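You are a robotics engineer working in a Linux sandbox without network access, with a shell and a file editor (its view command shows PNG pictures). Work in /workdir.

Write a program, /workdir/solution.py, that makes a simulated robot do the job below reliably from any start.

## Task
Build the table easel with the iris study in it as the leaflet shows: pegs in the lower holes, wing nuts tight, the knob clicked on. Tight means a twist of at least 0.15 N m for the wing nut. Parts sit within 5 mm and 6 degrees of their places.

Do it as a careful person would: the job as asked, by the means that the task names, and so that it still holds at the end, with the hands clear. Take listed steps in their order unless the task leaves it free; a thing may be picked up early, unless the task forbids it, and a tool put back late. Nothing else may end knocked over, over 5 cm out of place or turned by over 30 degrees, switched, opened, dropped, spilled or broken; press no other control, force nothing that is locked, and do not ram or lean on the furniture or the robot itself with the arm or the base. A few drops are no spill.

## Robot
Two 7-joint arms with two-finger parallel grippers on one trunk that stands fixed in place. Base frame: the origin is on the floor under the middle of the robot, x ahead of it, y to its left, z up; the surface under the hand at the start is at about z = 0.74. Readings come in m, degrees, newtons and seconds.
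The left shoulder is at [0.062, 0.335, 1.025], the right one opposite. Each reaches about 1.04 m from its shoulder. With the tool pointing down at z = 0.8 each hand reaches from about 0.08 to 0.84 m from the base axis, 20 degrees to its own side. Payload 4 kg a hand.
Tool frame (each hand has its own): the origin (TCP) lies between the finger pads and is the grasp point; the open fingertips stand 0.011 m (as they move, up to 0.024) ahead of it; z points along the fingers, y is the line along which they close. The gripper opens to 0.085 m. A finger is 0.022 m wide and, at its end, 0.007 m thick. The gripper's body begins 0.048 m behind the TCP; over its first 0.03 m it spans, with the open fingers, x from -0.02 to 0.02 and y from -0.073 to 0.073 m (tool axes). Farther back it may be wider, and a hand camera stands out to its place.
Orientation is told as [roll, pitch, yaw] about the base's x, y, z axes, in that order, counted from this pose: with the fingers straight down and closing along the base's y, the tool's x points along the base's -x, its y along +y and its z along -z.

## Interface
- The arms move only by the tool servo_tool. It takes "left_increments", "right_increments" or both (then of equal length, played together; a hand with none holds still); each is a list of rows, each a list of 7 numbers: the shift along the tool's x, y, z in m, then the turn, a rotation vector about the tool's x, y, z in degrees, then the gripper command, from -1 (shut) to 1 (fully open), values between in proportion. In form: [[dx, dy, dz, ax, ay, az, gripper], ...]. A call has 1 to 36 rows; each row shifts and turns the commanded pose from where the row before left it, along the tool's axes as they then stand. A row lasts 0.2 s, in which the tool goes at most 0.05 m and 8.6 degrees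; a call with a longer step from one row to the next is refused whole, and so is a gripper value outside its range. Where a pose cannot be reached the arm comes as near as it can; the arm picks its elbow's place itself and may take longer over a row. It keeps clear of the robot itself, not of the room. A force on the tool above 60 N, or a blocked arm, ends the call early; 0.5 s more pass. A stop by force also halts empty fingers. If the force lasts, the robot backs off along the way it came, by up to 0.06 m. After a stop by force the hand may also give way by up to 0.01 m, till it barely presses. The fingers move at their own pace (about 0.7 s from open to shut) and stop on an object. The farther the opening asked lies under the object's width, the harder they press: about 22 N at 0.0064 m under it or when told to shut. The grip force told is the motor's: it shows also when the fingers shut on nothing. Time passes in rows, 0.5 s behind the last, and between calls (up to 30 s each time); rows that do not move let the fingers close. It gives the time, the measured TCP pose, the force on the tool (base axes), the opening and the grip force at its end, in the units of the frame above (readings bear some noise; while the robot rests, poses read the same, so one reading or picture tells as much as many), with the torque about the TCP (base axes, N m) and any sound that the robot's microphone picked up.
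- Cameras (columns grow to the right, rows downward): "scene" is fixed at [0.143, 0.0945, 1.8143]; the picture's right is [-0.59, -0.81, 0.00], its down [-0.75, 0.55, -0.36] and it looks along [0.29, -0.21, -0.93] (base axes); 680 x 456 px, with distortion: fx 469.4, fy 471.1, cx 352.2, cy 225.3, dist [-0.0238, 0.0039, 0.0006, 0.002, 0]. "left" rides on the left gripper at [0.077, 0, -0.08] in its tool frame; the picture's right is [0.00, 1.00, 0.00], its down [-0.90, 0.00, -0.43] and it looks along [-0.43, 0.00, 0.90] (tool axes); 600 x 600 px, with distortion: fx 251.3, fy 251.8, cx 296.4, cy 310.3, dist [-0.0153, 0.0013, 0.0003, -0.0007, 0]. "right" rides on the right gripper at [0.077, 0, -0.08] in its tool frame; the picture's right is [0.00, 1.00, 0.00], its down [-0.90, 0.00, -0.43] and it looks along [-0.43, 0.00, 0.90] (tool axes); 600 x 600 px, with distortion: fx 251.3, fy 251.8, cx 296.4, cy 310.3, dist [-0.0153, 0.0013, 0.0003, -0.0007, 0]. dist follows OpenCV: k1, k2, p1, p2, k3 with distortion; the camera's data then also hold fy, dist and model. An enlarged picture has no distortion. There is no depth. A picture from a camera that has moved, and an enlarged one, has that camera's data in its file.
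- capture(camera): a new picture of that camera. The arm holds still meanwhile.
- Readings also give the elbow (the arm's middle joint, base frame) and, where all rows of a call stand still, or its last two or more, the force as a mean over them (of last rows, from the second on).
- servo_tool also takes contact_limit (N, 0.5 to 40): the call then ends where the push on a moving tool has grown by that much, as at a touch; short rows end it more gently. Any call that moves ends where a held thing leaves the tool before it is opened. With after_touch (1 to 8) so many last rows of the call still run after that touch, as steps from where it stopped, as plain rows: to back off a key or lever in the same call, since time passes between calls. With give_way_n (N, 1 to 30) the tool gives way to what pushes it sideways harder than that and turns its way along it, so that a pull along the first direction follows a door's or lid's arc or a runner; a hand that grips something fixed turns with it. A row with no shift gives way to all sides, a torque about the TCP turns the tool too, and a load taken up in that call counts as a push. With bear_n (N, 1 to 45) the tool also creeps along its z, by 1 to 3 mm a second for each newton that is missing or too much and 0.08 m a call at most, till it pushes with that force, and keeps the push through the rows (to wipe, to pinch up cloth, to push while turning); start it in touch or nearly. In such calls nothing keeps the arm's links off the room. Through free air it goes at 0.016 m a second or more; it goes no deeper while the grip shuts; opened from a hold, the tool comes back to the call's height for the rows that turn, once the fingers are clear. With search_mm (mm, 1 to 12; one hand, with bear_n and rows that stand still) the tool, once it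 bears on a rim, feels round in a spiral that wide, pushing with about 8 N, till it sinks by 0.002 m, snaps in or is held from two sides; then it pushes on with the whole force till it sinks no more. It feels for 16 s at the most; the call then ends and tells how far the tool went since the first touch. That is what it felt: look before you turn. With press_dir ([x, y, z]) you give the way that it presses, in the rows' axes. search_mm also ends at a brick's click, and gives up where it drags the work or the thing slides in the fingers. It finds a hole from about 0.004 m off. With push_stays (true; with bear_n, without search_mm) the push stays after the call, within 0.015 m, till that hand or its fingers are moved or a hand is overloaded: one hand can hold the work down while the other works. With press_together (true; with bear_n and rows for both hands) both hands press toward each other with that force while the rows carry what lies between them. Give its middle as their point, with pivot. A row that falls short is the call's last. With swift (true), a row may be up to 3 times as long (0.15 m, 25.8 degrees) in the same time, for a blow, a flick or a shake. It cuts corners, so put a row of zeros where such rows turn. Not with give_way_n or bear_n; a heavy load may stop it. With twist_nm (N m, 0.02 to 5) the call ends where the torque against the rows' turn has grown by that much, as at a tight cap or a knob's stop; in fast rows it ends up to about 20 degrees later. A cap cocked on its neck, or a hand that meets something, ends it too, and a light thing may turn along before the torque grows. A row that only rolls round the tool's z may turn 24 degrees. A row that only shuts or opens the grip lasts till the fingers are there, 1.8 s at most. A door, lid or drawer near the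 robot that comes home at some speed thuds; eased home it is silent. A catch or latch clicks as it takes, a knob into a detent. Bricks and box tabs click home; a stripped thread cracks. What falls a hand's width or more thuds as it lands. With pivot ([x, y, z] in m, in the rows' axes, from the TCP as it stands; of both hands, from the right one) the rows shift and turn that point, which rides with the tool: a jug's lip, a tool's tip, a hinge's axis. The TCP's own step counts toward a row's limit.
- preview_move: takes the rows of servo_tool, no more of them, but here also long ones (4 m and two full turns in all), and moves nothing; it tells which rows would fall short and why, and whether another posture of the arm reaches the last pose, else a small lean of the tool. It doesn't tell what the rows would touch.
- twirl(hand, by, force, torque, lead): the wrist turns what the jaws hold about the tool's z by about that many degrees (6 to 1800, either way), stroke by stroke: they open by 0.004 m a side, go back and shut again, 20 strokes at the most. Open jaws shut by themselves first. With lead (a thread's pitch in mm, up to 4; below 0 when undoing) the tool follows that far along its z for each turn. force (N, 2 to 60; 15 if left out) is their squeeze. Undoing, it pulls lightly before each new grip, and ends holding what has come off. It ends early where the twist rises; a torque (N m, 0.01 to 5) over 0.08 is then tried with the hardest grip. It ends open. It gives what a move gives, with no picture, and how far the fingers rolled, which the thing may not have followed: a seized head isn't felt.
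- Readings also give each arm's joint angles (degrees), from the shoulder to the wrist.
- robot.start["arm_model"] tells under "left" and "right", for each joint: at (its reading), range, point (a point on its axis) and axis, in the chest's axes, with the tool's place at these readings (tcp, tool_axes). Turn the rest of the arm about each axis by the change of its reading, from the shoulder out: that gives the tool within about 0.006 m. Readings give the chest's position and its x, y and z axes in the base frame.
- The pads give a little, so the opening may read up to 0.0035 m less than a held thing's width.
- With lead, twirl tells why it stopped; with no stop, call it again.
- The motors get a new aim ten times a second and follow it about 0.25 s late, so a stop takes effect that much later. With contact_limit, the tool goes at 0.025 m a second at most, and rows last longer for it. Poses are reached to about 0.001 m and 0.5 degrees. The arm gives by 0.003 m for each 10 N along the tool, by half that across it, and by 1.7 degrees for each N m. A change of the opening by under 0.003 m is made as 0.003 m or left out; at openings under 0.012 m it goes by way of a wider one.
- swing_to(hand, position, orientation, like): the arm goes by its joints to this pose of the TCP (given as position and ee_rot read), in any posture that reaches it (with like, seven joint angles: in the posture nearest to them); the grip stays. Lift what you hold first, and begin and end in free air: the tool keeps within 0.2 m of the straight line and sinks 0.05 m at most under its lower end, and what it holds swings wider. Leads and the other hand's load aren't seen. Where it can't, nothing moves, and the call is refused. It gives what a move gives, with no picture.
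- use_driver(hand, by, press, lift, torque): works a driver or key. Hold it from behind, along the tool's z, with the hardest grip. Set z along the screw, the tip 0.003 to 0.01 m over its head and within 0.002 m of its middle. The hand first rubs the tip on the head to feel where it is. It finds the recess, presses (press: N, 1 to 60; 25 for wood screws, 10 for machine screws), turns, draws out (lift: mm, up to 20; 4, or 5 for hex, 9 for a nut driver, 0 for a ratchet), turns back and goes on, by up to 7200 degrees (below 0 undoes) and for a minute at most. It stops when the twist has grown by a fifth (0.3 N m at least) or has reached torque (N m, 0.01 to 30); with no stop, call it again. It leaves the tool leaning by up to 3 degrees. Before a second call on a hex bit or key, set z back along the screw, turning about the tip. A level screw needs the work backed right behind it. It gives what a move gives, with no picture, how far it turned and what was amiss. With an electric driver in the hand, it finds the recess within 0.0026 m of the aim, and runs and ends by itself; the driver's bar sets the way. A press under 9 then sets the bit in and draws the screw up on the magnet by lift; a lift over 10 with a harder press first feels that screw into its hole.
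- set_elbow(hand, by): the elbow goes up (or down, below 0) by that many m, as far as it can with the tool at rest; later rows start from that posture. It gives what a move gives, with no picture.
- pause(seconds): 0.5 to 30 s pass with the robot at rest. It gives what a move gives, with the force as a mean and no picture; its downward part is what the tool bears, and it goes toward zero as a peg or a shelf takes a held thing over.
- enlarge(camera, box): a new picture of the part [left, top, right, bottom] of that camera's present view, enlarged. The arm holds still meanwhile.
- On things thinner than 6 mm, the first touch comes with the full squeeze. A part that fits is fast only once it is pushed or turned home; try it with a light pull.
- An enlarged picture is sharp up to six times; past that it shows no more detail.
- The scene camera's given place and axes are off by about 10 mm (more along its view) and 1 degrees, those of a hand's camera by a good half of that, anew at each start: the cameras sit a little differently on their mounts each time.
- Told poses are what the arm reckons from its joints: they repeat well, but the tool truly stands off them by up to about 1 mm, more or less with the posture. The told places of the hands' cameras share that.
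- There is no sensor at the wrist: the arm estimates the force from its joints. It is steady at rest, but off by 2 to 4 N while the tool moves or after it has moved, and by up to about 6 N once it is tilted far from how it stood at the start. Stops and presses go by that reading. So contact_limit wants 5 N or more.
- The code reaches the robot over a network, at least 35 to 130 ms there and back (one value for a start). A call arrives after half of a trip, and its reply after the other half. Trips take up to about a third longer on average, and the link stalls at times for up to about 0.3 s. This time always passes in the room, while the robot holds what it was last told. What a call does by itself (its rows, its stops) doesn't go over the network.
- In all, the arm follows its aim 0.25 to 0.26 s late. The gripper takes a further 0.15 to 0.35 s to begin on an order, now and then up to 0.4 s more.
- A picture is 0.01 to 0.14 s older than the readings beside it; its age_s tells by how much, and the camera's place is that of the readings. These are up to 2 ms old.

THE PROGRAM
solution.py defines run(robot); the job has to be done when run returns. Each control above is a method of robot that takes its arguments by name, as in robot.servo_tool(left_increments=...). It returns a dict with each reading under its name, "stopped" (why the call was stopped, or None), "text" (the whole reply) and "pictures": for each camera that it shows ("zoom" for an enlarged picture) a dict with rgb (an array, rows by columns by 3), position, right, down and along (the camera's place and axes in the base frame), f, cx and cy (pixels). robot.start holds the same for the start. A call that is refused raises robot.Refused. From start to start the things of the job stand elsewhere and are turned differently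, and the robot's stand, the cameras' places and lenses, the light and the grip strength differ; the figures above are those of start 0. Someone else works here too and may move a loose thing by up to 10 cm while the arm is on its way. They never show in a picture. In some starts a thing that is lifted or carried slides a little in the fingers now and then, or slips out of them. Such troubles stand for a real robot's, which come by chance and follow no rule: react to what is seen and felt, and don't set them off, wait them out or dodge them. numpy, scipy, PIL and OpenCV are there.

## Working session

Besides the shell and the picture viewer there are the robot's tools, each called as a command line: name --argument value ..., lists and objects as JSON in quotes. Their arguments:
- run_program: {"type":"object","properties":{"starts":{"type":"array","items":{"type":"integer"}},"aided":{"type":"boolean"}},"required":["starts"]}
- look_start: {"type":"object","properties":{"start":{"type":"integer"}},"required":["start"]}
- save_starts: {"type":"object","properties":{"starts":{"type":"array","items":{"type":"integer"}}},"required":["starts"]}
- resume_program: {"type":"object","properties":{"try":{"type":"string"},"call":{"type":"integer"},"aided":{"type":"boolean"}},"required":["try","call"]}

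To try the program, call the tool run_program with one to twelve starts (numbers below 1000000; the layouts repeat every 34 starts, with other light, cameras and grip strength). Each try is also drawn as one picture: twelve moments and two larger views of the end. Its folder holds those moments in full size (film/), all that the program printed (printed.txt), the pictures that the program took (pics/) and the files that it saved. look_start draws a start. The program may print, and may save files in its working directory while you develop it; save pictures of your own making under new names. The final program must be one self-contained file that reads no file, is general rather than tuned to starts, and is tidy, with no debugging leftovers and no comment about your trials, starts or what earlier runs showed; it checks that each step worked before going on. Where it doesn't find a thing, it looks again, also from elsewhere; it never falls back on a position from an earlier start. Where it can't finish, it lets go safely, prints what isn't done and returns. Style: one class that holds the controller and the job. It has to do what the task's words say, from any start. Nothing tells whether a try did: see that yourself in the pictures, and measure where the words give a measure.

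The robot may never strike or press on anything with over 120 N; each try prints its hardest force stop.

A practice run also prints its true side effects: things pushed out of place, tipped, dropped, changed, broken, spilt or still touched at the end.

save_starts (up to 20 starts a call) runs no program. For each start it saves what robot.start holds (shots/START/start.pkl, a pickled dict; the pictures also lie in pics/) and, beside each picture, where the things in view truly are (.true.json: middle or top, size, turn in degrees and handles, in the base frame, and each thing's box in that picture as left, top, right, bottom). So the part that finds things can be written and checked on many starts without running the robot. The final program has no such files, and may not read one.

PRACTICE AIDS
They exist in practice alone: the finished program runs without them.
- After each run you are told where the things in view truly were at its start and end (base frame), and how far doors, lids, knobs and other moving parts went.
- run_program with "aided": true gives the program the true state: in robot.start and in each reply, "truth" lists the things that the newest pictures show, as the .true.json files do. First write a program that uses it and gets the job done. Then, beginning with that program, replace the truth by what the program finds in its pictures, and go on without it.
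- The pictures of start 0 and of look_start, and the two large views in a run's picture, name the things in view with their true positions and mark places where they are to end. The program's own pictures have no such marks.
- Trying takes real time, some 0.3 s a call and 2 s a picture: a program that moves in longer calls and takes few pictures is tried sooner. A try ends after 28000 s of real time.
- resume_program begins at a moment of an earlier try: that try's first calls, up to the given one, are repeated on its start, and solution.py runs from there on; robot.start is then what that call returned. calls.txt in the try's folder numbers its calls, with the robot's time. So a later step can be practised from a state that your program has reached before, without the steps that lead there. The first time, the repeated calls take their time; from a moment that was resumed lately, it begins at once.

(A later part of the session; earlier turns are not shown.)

```bash
cd /workdir && ls -la . src dev && wc -l src/* dev/* && cat build.sh && ls runs
```

```text
.:
total 124
drwxr-xr-x  8 agent agent  4096 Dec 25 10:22 .
drwxr-xr-x 22 root  root   4096 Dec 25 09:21 ..
-rwxr-xr-x  1 agent agent   187 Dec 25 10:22 build.sh
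drwxr-xr-x  2 agent agent  4096 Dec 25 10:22 dev
drwxr-xr-x  2 agent agent  4096 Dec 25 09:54 pics
drwxr-xr-x 27 agent agent  4096 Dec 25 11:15 runs
drwxr-xr-x 38 agent agent  4096 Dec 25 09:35 shots
-rw-r--r--  1 agent agent 82614 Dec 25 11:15 solution.py
drwxr-xr-x  2 agent agent  4096 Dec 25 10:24 src
drwxr-xr-x  3 agent agent  4096 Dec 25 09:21 start0

dev:
total 92
drwxr-xr-x 2 agent agent  4096 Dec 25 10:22 .
drwxr-xr-x 8 agent agent  4096 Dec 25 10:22 ..
-rw-r--r-- 1 agent agent  2830 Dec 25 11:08 aid.py
-rw-r--r-- 1 agent agent  3097 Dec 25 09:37 base.py
-rw-r--r-- 1 agent agent  3409 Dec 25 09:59 exp1.py
-rw-r--r-- 1 agent agent   858 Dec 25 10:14 exp2.py
-rw-r--r-- 1 agent agent 12785 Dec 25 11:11 lab.py
-rw-r--r-- 1 agent agent   329 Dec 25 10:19 load.py
-rw-r--r-- 1 agent agent  8437 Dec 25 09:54 meas.pkl
-rw-r--r-- 1 agent agent  1444 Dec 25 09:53 measure.py
-rw-r--r-- 1 agent agent  4244 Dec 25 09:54 measure2.py
-rw-r--r-- 1 agent agent   607 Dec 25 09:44 mont.py
-rw-r--r-- 1 agent agent  1618 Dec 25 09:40 plotlay.py
-rw-r--r-- 1 agent agent  2877 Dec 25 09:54 shapes_p.py
-rw-r--r-- 1 agent agent   787 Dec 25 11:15 t1.py
-rw-r--r-- 1 agent agent  1338 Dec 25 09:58 t_arm.py
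-rw-r--r-- 1 agent agent   241 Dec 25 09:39 truth.py

src:
total 92
drwxr-xr-x 2 agent agent  4096 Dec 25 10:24 .
drwxr-xr-x 8 agent agent  4096 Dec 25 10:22 ..
-rw-r--r-- 1 agent agent  7435 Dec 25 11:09 a_geom.py
-rw-r--r-- 1 agent agent 10306 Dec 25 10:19 b_arm.py
-rw-r--r-- 1 agent agent 10137 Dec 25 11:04 c_vision.py
-rw-r--r-- 1 agent agent 10170 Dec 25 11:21 d_parts.py
-rw-r--r-- 1 agent agent  1504 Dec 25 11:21 m_class.py
-rw-r--r-- 1 agent agent  7154 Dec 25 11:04 n_move.py
-rw-r--r-- 1 agent agent 11709 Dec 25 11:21 o_plan.py
-rw-r--r-- 1 agent agent  4313 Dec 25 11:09 p_look.py
-rw-r--r-- 1 agent agent  4140 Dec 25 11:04 q_calib.py
   189 src/a_geom.py
   188 src/b_arm.py
   182 src/c_vision.py
   158 src/d_parts.py
    38 src/m_class.py
   136 src/n_move.py
   187 src/o_plan.py
    72 src/p_look.py
    68 src/q_calib.py
    51 dev/aid.py
    61 dev/base.py
    50 dev/exp1.py
    13 dev/exp2.py
   185 dev/lab.py
     7 dev/load.py
     8 dev/meas.pkl
    29 dev/measure.py
    71 dev/measure2.py
     9 dev/mont.py
    28 dev/plotlay.py
    27 dev/shapes_p.py
    18 dev/t1.py
    24 dev/t_arm.py
     7 dev/truth.py
  1806 total
#!/bin/bash
# usage: build.sh [dev files...]
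cd /workdir; cat src/[a-z]_*.py "$@" > solution.py; python3 -c "import ast;ast.parse(open('/workdir/solution.py').read())"; wc -l solution.py
002_start1
004_start1
005_start0
006_start0
007_start0
008_start0
009_start17
009_start18
009_start2
009_start33
010_start0
011_start0
012_start0
013_start0
014_start0
015_start0
016_start0
017_start0
018_start0
019_start0
020_start0
021_start0
022_start0
023_start0
024_start0
```

```bash
cd /workdir && cat src/a_geom.py src/b_arm.py src/c_vision.py
```

```text
"""Builds the table easel with the iris study in it, step by step as the leaflet shows.

Every part is known by its shape. The shapes are fitted to the pictures to tell where the
parts lie, how they sit in the fingers and where they have to go. Poses are 4 x 4 matrices,
lengths are in metres (in the drawings of the parts in millimetres), angles in degrees.
"""
import itertools
from types import SimpleNamespace as Record

import cv2
import numpy as np
from scipy import ndimage
from scipy.spatial.transform import Rotation

MM = 0.001
UP = np.array([0.0, 0.0, 1.0])


# ---------------------------------------------------------------- poses

def unit(v):
    v = np.asarray(v, float)
    return v / np.maximum(np.linalg.norm(v, axis=-1, keepdims=True), 1e-12)


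def frame(rotation=None, position=(0, 0, 0)):
    pose = np.eye(4)
    if rotation is not None:
        pose[:3, :3] = rotation
    pose[:3, 3] = position
    return pose


def shift(x=0.0, y=0.0, z=0.0):
    return frame(None, (x, y, z))


def turn(axis, angle):
    axis = np.eye(3)['xyz'.index(axis)] if isinstance(axis, str) else unit(axis)
    return frame(cv2.Rodrigues(axis * np.radians(angle))[0])


def nudge(six):
    """The pose of a small shift and a rotation vector (radians)."""
    return frame(cv2.Rodrigues(np.asarray(six[3:], float))[0], six[:3])


def inverse(pose):
    return frame(pose[:3, :3].T, -pose[:3, :3].T @ pose[:3, 3])


def rigid(pose):
    """The pose, rid of rounding errors."""
    return frame(Rotation.from_matrix(pose[:3, :3]).as_matrix(), pose[:3, 3])


def apply(pose, points):
    return np.asarray(points, float) @ pose[:3, :3].T + pose[:3, 3]


def rotation_vector(rotation):
    return Rotation.from_matrix(rotation).as_rotvec()


def apart(a, b):
    """Distance and angle between two poses."""
    return (float(np.linalg.norm(a[:3, 3] - b[:3, 3])),
            float(np.degrees(np.linalg.norm(rotation_vector(a[:3, :3].T @ b[:3, :3])))))


def between(a, b, share):
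    spin = rotation_vector(a[:3, :3].T @ b[:3, :3]) * share
    return frame(a[:3, :3] @ cv2.Rodrigues(spin)[0], a[:3, 3] + share * (b[:3, 3] - a[:3, 3]))


def moved(pose, offset):
    return frame(pose[:3, :3], pose[:3, 3] + offset)


def about(point, motion):
    """The motion, carried out about a point."""
    return shift(*point) @ motion @ shift(*(-np.asarray(point)))


def heading(v):
    return float(np.degrees(np.arctan2(v[1], v[0])))


FINGERS_DOWN = np.diag([-1.0, 1.0, -1.0])


def pose_from_reading(position, angles):
    return frame(Rotation.from_euler('xyz', angles, degrees=True).as_matrix() @ FINGERS_DOWN, position)


def angles_of(pose):
    m = pose[:3, :3] @ FINGERS_DOWN
    pitch = np.arctan2(-m[2, 0], np.hypot(m[0, 0], m[1, 0]))
    if np.hypot(m[0, 0], m[1, 0]) < 1e-6:
        return np.degrees([0.0, pitch, np.arctan2(-m[0, 1], m[1, 1])]).tolist()
    return np.degrees([np.arctan2(m[2, 1], m[2, 2]), pitch, np.arctan2(m[1, 0], m[0, 0])]).tolist()


# ---------------------------------------------------------------- shapes

def block(x, y, z):
    """A box by its extents in mm; a single number is a width about the middle."""
    return np.array([(-e / 2, e / 2) if np.isscalar(e) else e for e in (x, y, z)], float) * MM


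def carve(blocks, cuts):
    """The solid boxes and the edges (start, end, two face normals, convex) of blocks less cuts."""
    grid = [np.unique(np.round([b[a] for b in (*blocks, *cuts)], 9)) for a in range(3)]
    middles = np.stack(np.meshgrid(*[(g[1:] + g[:-1]) / 2 for g in grid], indexing='ij'), -1)
    filled = np.zeros(middles.shape[:3], bool)
    for group, value in ((blocks, True), (cuts, False)):
        for b in group:
            filled[((middles > b[:, 0]) & (middles < b[:, 1])).all(-1)] = value
    edges = []
    for a in range(3):
        b, c = (a + 1) % 3, (a + 2) % 3
        cells = np.pad(filled.transpose(a, b, c), ((0, 0), (1, 1), (1, 1)))
        for j, k in itertools.product(range(len(grid[b])), range(len(grid[c]))):
            at = 0
            for quad, run in itertools.groupby(tuple(q.ravel()) for q in cells[:, j:j + 2, k:k + 2]):
                length = len(list(run))
                if sum(quad) % 2:
                    convex = sum(quad) == 1
                    odd = np.array(divmod(quad.index(convex), 2)) * 2 - 1
                    ends = np.zeros((2, 3))
                    ends[:, a], ends[:, b], ends[:, c] = grid[a][[at, at + length]], grid[b][j], grid[c][k]
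                    sign = -1 if convex else 1
                    edges.append((*ends, sign * odd[0] * np.eye(3)[b], sign * odd[1] * np.eye(3)[c], convex))
                at += length
    solids, left = [], filled.copy()
    while left.any():
        low = np.argwhere(left)[0]
        high = low + 1
        for a, grow in itertools.product((2, 1, 0), (1, -1)):
            while True:
                trial = np.array([low, high])
                trial[int(grow > 0), a] += grow
                if trial.min() < 0 or trial[1, a] > filled.shape[a] or not filled[tuple(map(slice, *trial))].all():
                    break
                low, high = trial
        left[tuple(map(slice, low, high))] = False
        solids.append([(grid[a][low[a]], grid[a][high[a]]) for a in range(3)])
    return [np.array(s) for s in solids], edges


def ring(centre, axis, radius, cap, hole=False, convex=True, sides=32):
    """The edges of a circle (mm) about an axis; cap tells which way its flat face looks."""
    e = np.roll(np.eye(3), -axis, 0)
    angles = np.arange(2 * sides + 1) * np.pi / sides
    out = np.cos(angles)[:, None] * e[1] + np.sin(angles)[:, None] * e[2]
    points = (np.array(centre) + out * radius / np.cos(np.pi / sides)) * MM
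    return [(points[i], points[i + 2], cap * e[0], out[i + 1] * (-1 if hole else 1), convex)
            for i in range(0, 2 * sides, 2)]


def plate(outline, thickness):
    """The edges of a counter-clockwise outline in the x-z plane (mm) that is so thick along y."""
    edges = []
    for (x0, z0), (x1, z1) in zip(outline, outline[1:]):
        out = unit([z1 - z0, 0, x0 - x1])
        for side in (-1, 1):
            y = side * thickness / 2
            edges.append((np.array([x0, y, z0]) * MM, np.array([x1, y, z1]) * MM, np.array([0, side, 0]), out, True))
    return edges


def shape(blocks=(), cuts=(), rods=(), lines=(), extra=(), fillet=0.0):
    """A shape of carved blocks, upright rods (x, y, from z, to z, radius), more edges and more boxes."""
    solids, edges = carve(blocks, cuts) if blocks else ([], [])
    radii = [fillet * MM * e[4] for e in edges] + [0.0] * len(lines)
    edges = edges + list(lines)
    rods = np.array(rods, float).reshape(-1, 5) * MM
    around = [np.array([(x - r, x + r), (y - r, y + r), (z0, z1)]) for x, y, z0, z1, r in rods]
    inside = [b.mean(1, keepdims=True) + (b - b.mean(1, keepdims=True)) * [[0.72], [0.72], [1]] for b in around]
    hull = np.array([*blocks, *around, *extra])
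    start, end, first, second, convex = (np.array([e[i] for e in edges]) for i in range(5))
    bounds = np.stack([hull[:, :, 0].min(0), hull[:, :, 1].max(0)], 1)
    return Record(start=start, end=end, first=first.astype(float), second=second.astype(float), convex=convex,
                  radius=np.array(radii), rods=rods, solids=np.array(solids + inside), hull=hull,
                  bounds=bounds, middle=bounds.mean(1))


def corners(box):
    return np.array(list(itertools.product(*box)))


# ---------------------------------------------------------------- the arms

def spins(axis, angles):
    """Rotation matrices about y or z, for an array of angles in radians."""
    c, s, zero, one = np.cos(angles), np.sin(angles), np.zeros_like(angles), np.ones_like(angles)
    rows = (c, zero, s, zero, one, zero, -s, zero, c) if axis == 'y' else (c, -s, zero, s, c, zero, zero, zero, one)
    return np.stack(rows, -1).reshape(np.shape(angles) + (3, 3))


def make_arm(model, chest):
    """The arm's measures when it stands straight up, its joints turning about z and y by turns."""
    back, points, axes = np.eye(4), [], []
    for at, point, axis in zip(model['at'], model['point'], model['axis']):
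        points.append(apply(back, point))
        axes.append(back[:3, :3] @ axis)
        back = about(points[-1], turn(axes[-1], -at)) @ back
    tool = back @ frame(np.array(model['tool_axes']).T, model['tcp'])
    tool[:3, :3] = np.round(tool[:3, :3])
    return Record(shoulder=chest + (points[0][0], points[0][1], points[1][2]), range=np.array(model['range'], float),
                  signs=np.sign([a[2 - i % 2] for i, a in enumerate(axes)]), tool=tool[:3, :3],
                  offsets=(points[2][1] - points[0][1], points[4][1] - points[2][1]),
                  lengths=(points[3][2] - points[1][2], points[5][2] - points[3][2], tool[2, 3] - points[5][2]))


def forward(arm, joints):
    """Tool poses, elbows and wrists for an array of joint angles."""
    q = np.radians(np.asarray(joints, float) * arm.signs)
    upper = spins('z', q[..., 0]) @ spins('y', q[..., 1])
    rolled = upper @ spins('z', q[..., 2])
    fore = rolled @ spins('y', q[..., 3])
    hand = fore @ spins('z', q[..., 4]) @ spins('y', q[..., 5]) @ spins('z', q[..., 6])
    elbow = arm.shoulder + upper @ (0, arm.offsets[0], arm.lengths[0])
    wrist = elbow + rolled[..., 1] * arm.offsets[1] + fore[..., 2] * arm.lengths[1]
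    pose = np.zeros(q.shape[:-1] + (4, 4))
    pose[..., :3, :3], pose[..., :3, 3], pose[..., 3, 3] = hand @ arm.tool, wrist + hand[..., 2] * arm.lengths[2], 1
    return pose, elbow, wrist


ARM_ROLLS = np.arange(-120.0, 121.0, 20.0)


def postures(arm, poses, rolls=ARM_ROLLS):
    """Joint angles [pose, posture, joint] for each roll of the upper arm and both ways of the wrist; NaN if none."""
    (a, b), (upper, fore, hand) = arm.offsets, arm.lengths
    to = (poses[:, :3, 3] - poses[:, :3, 2] * hand - arm.shoulder)[:, None]
    q3 = np.radians(rolls * arm.signs[2])[None] + np.zeros((len(poses), 1))
    c3, s3 = np.cos(q3), np.sin(q3)
    with np.errstate(invalid='ignore'):
        rest = (to ** 2).sum(2) - a * a - b * b - upper ** 2 - fore ** 2 - 2 * a * b * c3
        q4 = np.arctan2(a * s3, upper) + arm.signs[3] * np.arccos(rest / (2 * fore * np.hypot(upper, a * s3)))
        x, y = fore * np.sin(q4) * c3 - b * s3, a + fore * np.sin(q4) * s3 + b * c3
        z = upper + fore * np.cos(q4)
        q2 = np.arccos(to[..., 2] / np.hypot(x, z)) - np.arctan2(x, z)
    q1 = np.arctan2(to[..., 1], to[..., 0]) - np.arctan2(y, np.cos(q2) * x + np.sin(q2) * z)
    base = spins('z', q1) @ spins('y', q2) @ spins('z', q3) @ spins('y', q4)
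    m = base.swapaxes(-1, -2) @ (poses[:, None, :3, :3] @ arm.tool.T)
    q5, q7 = np.arctan2(m[..., 1, 2], m[..., 0, 2]), np.arctan2(m[..., 2, 1], -m[..., 2, 0])
    q6 = np.arccos(np.clip(m[..., 2, 2], -1, 1))
    q = np.concatenate([np.stack([q1, q2, q3, q4, q5, q6, q7], -1),
                        np.stack([q1, q2, q3, q4, q5 + np.pi, -q6, q7 + np.pi], -1)], 1)
    return (np.degrees(q) * arm.signs + 180) % 360 - 180


def strain(arm, joints):
    """What a posture costs: little with the elbow up and the joints far from their ends, infinite beyond them."""
    q = np.nan_to_num(joints)
    room = np.minimum(q - arm.range[:, 0], arm.range[:, 1] - q)
    swing, lift = (np.radians(q[..., i] * arm.signs[i]) for i in (0, 1))
    inward = -arm.lengths[0] * np.sin(lift) * np.sin(swing) * np.sign(arm.shoulder[1])
    cost = ((np.maximum(25 - room, 0) / 20) ** 2).sum(-1) + (np.maximum(35 - q[..., 3], 0) / 20) ** 2
    cost += (np.maximum(25 - np.abs(q[..., 5]), 0) / 15) ** 2 + (np.maximum(15 - np.abs(q[..., 1]), 0) / 15) ** 2
    cost += (q[..., 2] / 110) ** 2 + 0.3 * (q[..., 5] < 0) + (np.maximum(inward - 0.22, 0) / 0.1) ** 2
    cost += (np.maximum(0.08 - arm.lengths[0] * np.cos(lift), 0) / 0.1) ** 2
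    usable = np.isfinite(joints).all(-1) & (room > 4).all(-1) & (q[..., 3] > 12) & (np.abs(q[..., 0]) < 130)
    return np.where(usable, cost, np.inf)


def track(arm, joints, poses):
    """The joint angles along the poses when the joints move as little as they can; None where they can't follow."""
    path = []
    for pose in poses:
        for _ in range(8):
            tools = forward(arm, joints + np.vstack([np.zeros(7), 0.01 * np.eye(7)]))[0]
            tools = np.concatenate([tools, pose[None]])
            spin = tools[1:, :3, :3] @ tools[0, :3, :3].T
            change = np.hstack([tools[1:, :3, 3] - tools[0, :3, 3],
                                0.15 * (spin[:, [2, 0, 1], [1, 2, 0]] - spin[:, [1, 2, 0], [2, 0, 1]])])
            if np.linalg.norm(change[7]) < 0.001:
                break
            slope = change[:7].T / 0.01
            joints = joints + slope.T @ np.linalg.solve(slope @ slope.T + 2e-8 * np.eye(6), change[7])
        else:
            return None
        if (joints < arm.range[:, 0] + 2).any() or (joints > arm.range[:, 1] - 2).any():
            return None
        path.append(joints)


def straight(start, end, pace=0.04, spin=7.5):
    """Poses on the straight way from one pose to another, so many metres and degrees apart at the most."""
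    distance, angle = apart(start, end)
    count = int(max(np.ceil(distance / pace - 1e-6), np.ceil(angle / spin - 1e-6), 1))
    return [between(start, end, (i + 1) / count) for i in range(count)]


def by_joints(arm, start, end):
    """Joint angles on the straight way between two postures, so close that the tool takes one row for each."""
    tools = forward(arm, np.linspace(start, end, 41))[0]
    cosines = (np.einsum('nij,nij->n', tools[1:, :3, :3], tools[:-1, :3, :3]) - 1) / 2
    rows = np.maximum(np.linalg.norm(np.diff(tools[:, :3, 3], axis=0), axis=1) / 0.045,
                      np.degrees(np.arccos(np.clip(cosines, -1, 1))) / 8)
    rows = np.cumsum(np.append(0, np.maximum(rows, np.abs(end - start).max() / 40 / 12) + 1e-6))
    shares = np.interp(np.linspace(0, rows[-1], int(rows[-1]) + 2)[1:], rows, np.linspace(0, 1, 41))
    return start + shares[:, None] * (end - start)


# ---------------------------------------------------------------- keeping clear

def fingertip(opening):
    """How far the fingertips stand ahead of the TCP."""
    return 0.0243 - 0.057 + np.sqrt(0.057 ** 2 - (opening / 2 - 0.005) ** 2)


def hand_boxes(opening, wider=0.0):
    """The hand in its tool frame: the pads, the fingers' backs, knuckles and links, the body, camera and wrist.

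    The fingers' boxes also hold them when they are opened so much wider.
    """
    inner, outer = opening / 2 / MM, (opening + wider) / 2 / MM
    tip, root = fingertip(opening) / MM, fingertip(opening + wider) / MM - 38
    finger = [(22, (inner, outer + 7), (root, tip)), (17, (inner + 7, outer + 14), (root, tip - 6)),
              (40, (inner + 1, outer + 34), (root - 20, tip - 38)),
              (40, (min(inner + 1, 20), 71 + outer / 7), (-93, -39))]
    return np.array([block(x, sorted((side * y[0], side * y[1])), z) for x, y, z in finger for side in (-1, 1)]
                    + [block(46, 88, (-104, -45)), block(82, 82, (-255, -98)), block((-59, -30), 40, (-126, -80)),
                       block((60, 105), 40, (-122, -76)), block((35, 70), 18, (-132, -98)),
                       block((30, 83), 96, (-177, -133)), block(110, 110, (-365, -255))])


def placed(boxes, poses):
    """Boxes at each of the poses as [pose, box, 5, 3]: three axes, the middle and the half sizes."""
    poses = np.reshape(poses, (-1, 4, 4))
    out = np.empty((len(poses), boxes.shape[-3], 5, 3))
    out[:, :, :3] = poses[:, None, :3, :3].swapaxes(-1, -2)
    out[:, :, 3] = boxes.mean(-1) @ poses[:, :3, :3].swapaxes(-1, -2) + poses[:, None, :3, 3]
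    out[:, :, 4] = (boxes[..., 1] - boxes[..., 0]) / 2
    return out


def link_boxes(arm, joints):
    """Boxes round the upper arm and the forearm, for each posture."""
    _, elbow, wrist = forward(arm, np.reshape(joints, (-1, 7)))
    ends = [np.broadcast_to(arm.shoulder, elbow.shape), elbow, wrist]
    out = np.empty((len(elbow), 2, 5, 3))
    for i, radius in enumerate((0.06, 0.052)):
        along = unit(ends[i + 1] - ends[i])
        side = unit(np.cross(along, (0.01, 0.02, 1.0)))
        out[:, i, 0], out[:, i, 1], out[:, i, 2] = side, np.cross(along, side), along
        out[:, i, 3], out[:, i, 4] = (ends[i] + ends[i + 1]) / 2 + 0.02 * along, radius
        out[:, i, 4, 2] = np.linalg.norm(ends[i + 1] - ends[i], axis=1) / 2 + 0.03
    return out


def clearance(movers, fixed, far=0.05):
    """For each set of moving boxes, a lower bound of its distance to the fixed boxes; below 0 where they overlap."""
    least = np.full(len(movers), far)
    if not len(fixed) or not len(movers):
        return least
    radius = np.linalg.norm(movers[..., 4, :], axis=-1)
    local = (movers[..., 3, :].reshape(-1, 3) @ fixed[:, :3].reshape(-1, 3).T).reshape(radius.shape + (-1, 3))
    outside = np.maximum(np.abs(local - np.einsum('nij,nj->ni', fixed[:, :3], fixed[:, 3])) - fixed[:, 4], 0)
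    k, m, n = np.nonzero((outside ** 2).sum(-1) < (radius[..., None] + far) ** 2)
    a, b = movers[k, m], fixed[n]
    axes = np.concatenate([a[:, :3], b[:, :3], np.cross(a[:, :3, None], b[:, None, :3]).reshape(-1, 9, 3)], 1)
    length = np.linalg.norm(axes, axis=2)
    gap = np.abs(axes @ (a[:, 3] - b[:, 3])[..., None])
    for box in (a, b):
        gap = gap - np.abs(axes @ box[:, :3].swapaxes(1, 2)) @ box[:, 4, :, None]
    np.minimum.at(least, k, np.where(length > 1e-3, gap[..., 0] / np.maximum(length, 1e-3), -1).max(1, initial=-1))
    return least


def lowest(movers):
    """The height of the lowest corner of each set of boxes."""
    return (movers[..., 3, 2] - (np.abs(movers[..., :3, 2]) * movers[..., 4, :]).sum(-1)).min(-1)


# ---------------------------------------------------------------- pictures

def make_view(picture, camera):
    """A picture without distortion, with its camera's told pose."""
    image = picture['rgb']
    f, centre = float(picture['f']), np.array([picture['cx'], picture['cy']], float)
    if picture.get('dist') is not None:
        lens = np.array([[f, 0, centre[0]], [0, picture.get('fy', f), centre[1]], [0, 0, 1]])
        ideal = np.array([[f, 0, centre[0]], [0, f, centre[1]], [0, 0, 1]])
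        image = cv2.undistort(image, lens, np.asarray(picture['dist'], float), None, ideal)
    axes = np.stack([picture['right'], picture['down'], picture['along']], 1)
    told = frame(Rotation.from_matrix(axes).as_matrix(), picture['position'])
    return Record(camera=camera, image=image, f=f, centre=centre, told=told, pose=told,
                  size=np.array(image.shape[1::-1]), blockers=[])


def pixels(view, seen):
    """Pixels of points that are given in the camera's frame."""
    return view.centre + view.f * seen[..., :2] / np.maximum(seen[..., 2:], 1e-3)


def project(view, points):
    return pixels(view, apply(inverse(view.pose), points))


def on_plane(view, uv, height):
    uv = np.asarray(uv, float)
    rays = np.concatenate([(uv - view.centre) / view.f, np.ones(uv.shape[:-1] + (1,))], -1) @ view.pose[:3, :3].T
    return view.pose[:3, 3] + rays * ((height - view.pose[2, 3]) / np.minimum(rays[..., 2:], -1e-6))


def hidden(points, eye, boxes, slack):
    """Whether any of the boxes, made smaller by slack, lies between each point and the eye."""
    if not len(boxes) or not len(points):
        return np.zeros(len(points), bool)
    way = eye - points
    way = np.where(np.abs(way) < 1e-9, 1e-9, way)[:, None]
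    a = (boxes[:, :, 0] + slack - points[:, None]) / way
    b = (boxes[:, :, 1] - slack - points[:, None]) / way
    enter, leave = np.minimum(a, b).max(2), np.maximum(a, b).min(2)
    return ((enter < leave) & (leave > 0) & (enter < 1)).any(1)


def edge_table(form, eye):
    """The shape's edges and the outlines of its rods as seen from the eye, fillets allowed for."""
    start, end, first, second = form.start, form.end, form.first, form.second
    sight = unit(eye - (start + end) / 2)
    a, b = (first * sight).sum(1), (second * sight).sum(1)
    facing = np.where(form.convex, np.maximum(a, b) > 0.03, np.minimum(a, b) > 0.03)
    outline = form.convex & (np.minimum(a, b) <= 0)
    out = unit(np.cross(end - start, sight))
    out *= np.sign((out * (first + second)).sum(1))[:, None]
    offset = form.radius[:, None] * (np.where(outline[:, None], out, unit(first + second)) - first - second)
    start, end = start + offset, end + offset
    for x, y, z0, z1, radius in form.rods:
        to = (eye - (x, y, 0)) * (1, 1, 0)
        near = min(radius / max(np.linalg.norm(to), 1e-6), 1.0)
        for side in (-1, 1):
            normal = near * unit(to) + side * np.sqrt(1 - near ** 2) * np.cross(UP, unit(to))
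            start = np.vstack([start, (x, y, z0) + radius * normal])
            end = np.vstack([end, (x, y, z1) + radius * normal])
            facing, outline, out = np.append(facing, near < 0.5), np.append(outline, True), np.vstack([out, normal])
    return start, end, facing, outline, out


def edge_samples(view, form, pose, others=(), gap=7.0):
    """Points on the edges of a shape that the view shows; others are (boxes, pose, slack) in the way."""
    to_camera = inverse(view.pose) @ pose
    eye = inverse(to_camera)[:3, 3]
    start, end, facing, outline, out = edge_table(form, eye)
    depth = np.maximum(np.minimum(apply(to_camera, start)[:, 2], apply(to_camera, end)[:, 2]), 0.05)
    across = np.linalg.norm(np.cross(end - start, unit(eye - (start + end) / 2)), axis=1)
    spread = np.cumsum(np.minimum(view.f * across / depth / gap, 150) * facing)
    count = np.diff(np.floor(spread + 0.5), prepend=0).astype(int)
    edge = np.repeat(np.arange(len(start)), count)
    share = (np.arange(len(edge)) - np.repeat(np.cumsum(count) - count, count) + 0.5) / np.maximum(count[edge], 1)
    points = start[edge] + share[:, None] * (end - start)[edge]
    seen = apply(to_camera, points)
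    uv = pixels(view, seen)
    keep = (seen[:, 2] > 0.02) & (uv > 4).all(1) & (uv < view.size - 5).all(1)
    keep[keep] = ~hidden(points[keep] + 0.0015 * unit(eye - points[keep]), eye, form.solids,
                         0.0001 + 0.4 * form.radius.max())
    for boxes, place, slack in (*others, *view.blockers):
        into = inverse(place) @ pose
        keep[keep] = ~hidden(apply(into, points[keep]), apply(into, eye), boxes, slack)
    edge, points, uv = edge[keep], points[keep], uv[keep]
    along = unit(pixels(view, apply(to_camera, points + 1e-4 * unit(end - start)[edge])) - uv)
    normal = along[:, ::-1] * (1, -1)
    normal *= np.where(((pixels(view, apply(to_camera, points + 1e-4 * out[edge])) - uv) * normal).sum(1) < 0,
                       -1, 1)[:, None]
    return Record(points=points, uv=uv, normal=normal, edge=edge, share=share[keep], outline=outline[edge])


def slopes(view):
    """The picture's gradients along its columns and rows, with the dark tones stretched."""
    if not hasattr(view, 'slopes'):
        image = cv2.GaussianBlur(view.image.astype(np.float32), (0, 0), 0.7)
        image = 255 * ((image + 12) / 267) ** 0.75
        view.slopes = [cv2.Scharr(image, cv2.CV_32F, *d, scale=1 / 32) for d in ((1, 0), (0, 1))]
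    return view.slopes


def edge_profiles(view, samples, reach):
    """How strong an edge the picture shows at each step across each sample."""
    steps = np.arange(-reach - 1, reach + 2)
    along = samples.normal[:, ::-1] * (-1, 1)
    total = np.zeros((2, len(along), len(steps), 3), np.float32)
    for side in (-1.5, 0, 1.5):
        at = ((samples.uv + side * along)[:, None] + steps[:, None] * samples.normal[:, None]).astype(np.float32)
        for k, slope in enumerate(slopes(view)):
            total[k] += cv2.remap(slope, at[..., 0], at[..., 1], cv2.INTER_LINEAR) / 3
    across, lengthwise = (np.linalg.norm(total[0] * d[:, None, :1] + total[1] * d[:, None, 1:], axis=2)
                          for d in (samples.normal, along))
    return steps, across, lengthwise


def edge_matches(view, samples, reach, keep=3):
    """For each sample the offsets and strengths of the best picture edges within reach pixels."""
    steps, across, lengthwise = edge_profiles(view, samples, reach)
    before, here, after = across[:, :-2], across[:, 1:-1], across[:, 2:]
    peak = (here > before) & (here >= after) & (here > 2.5) & (here > 2 * lengthwise[:, 1:-1])
    offset = steps[1:-1] + 0.5 * (before - after) / np.minimum(before - 2 * here + after, -1e-6) * peak
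    strength = peak * here / (here + 8)
    best = np.argsort(-strength * np.exp(-0.5 * (offset / reach) ** 2), 1)[:, :keep]
    return np.take_along_axis(offset, best, 1), np.take_along_axis(strength, best, 1)


def fit(arrange, spread, reaches, others=lambda key, view: ()):
    """Fits numbers with the given spreads (or covariance), so that the shapes' edges lie on the pictures' edges.

    arrange(numbers) lists (key, view, camera pose, shape, pose). reaches are the search widths,
    in pixels, of the rounds. The result holds the numbers, their uncertainty and, for each
    listed sight, the number of samples and the share of them that found an edge.
    """
    spread = np.linalg.cholesky(spread) if np.ndim(spread) == 2 else np.diag(spread)
    numbers, information, support = np.zeros(len(spread)), np.eye(len(spread)), []

    def in_camera(x):
        return [inverse(camera) @ pose for _, _, camera, _, pose in arrange(spread @ x)]

    for reach in reaches:
        sights, now = arrange(spread @ numbers), in_camera(numbers)
        probes = [in_camera(numbers + 1e-3 * e) for e in np.eye(len(spread))]
        rows, offsets, strengths, weights, owners = [], [], [], [], []
        for i, (key, view, camera, form, pose) in enumerate(sights):
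            view.pose = camera
            samples = edge_samples(view, form, pose, others(key, view))
            if len(samples.uv) < 6:
                continue
            row = np.zeros((len(samples.uv), len(spread)))
            for k, probe in enumerate(probes):
                if np.abs(probe[i] - now[i]).max() > 1e-13:
                    row[:, k] = ((pixels(view, apply(probe[i], samples.points)) - samples.uv)
                                 * samples.normal).sum(1) / 1e-3
            offset, strength = edge_matches(view, samples, int(np.ceil(reach)))
            rows.append(row)
            offsets.append(offset)
            strengths.append(strength)
            weights.append(1 / (1 + np.bincount(samples.edge)[samples.edge] / 8))
            owners.append(np.full(len(row), i))
        if not rows:
            support = [(0, 0.0)] * len(sights)
            break
        rows, offsets, strengths, weights, owners = map(np.concatenate, (rows, offsets, strengths, weights, owners))
        step = np.zeros(len(spread))
        for width in np.maximum(reach * np.array([0.6, 0.45, 0.35, 0.25, 0.2, 0.2]), 0.7):
            miss = offsets - (rows @ step)[:, None]
            belief = strengths / (1 + (miss / width) ** 2) ** 2
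            pick = belief.argmax(1)[:, None]
            weight = weights * np.take_along_axis(belief, pick, 1)[:, 0] / width ** 2
            information = rows.T @ (rows * weight[:, None]) + np.eye(len(spread))
            step = np.linalg.solve(information, rows.T @ (weight * np.take_along_axis(offsets, pick, 1)[:, 0]) - numbers)
        numbers = numbers + step
        found = ((np.abs(offsets - (rows @ step)[:, None]) < 1.5) & (strengths > 0)).any(1)
        support = [(int((owners == i).sum()), float(found[owners == i].mean()) if (owners == i).any() else 0.0)
                   for i in range(len(sights))]
    cover = spread @ np.linalg.inv(information) @ spread.T
    count = sum(n for n, _ in support)
    return Record(numbers=spread @ numbers, cover=cover, error=np.sqrt(np.diag(cover)), support=support, count=count,
                  share=sum(n * s for n, s in support) / max(count, 1))
```

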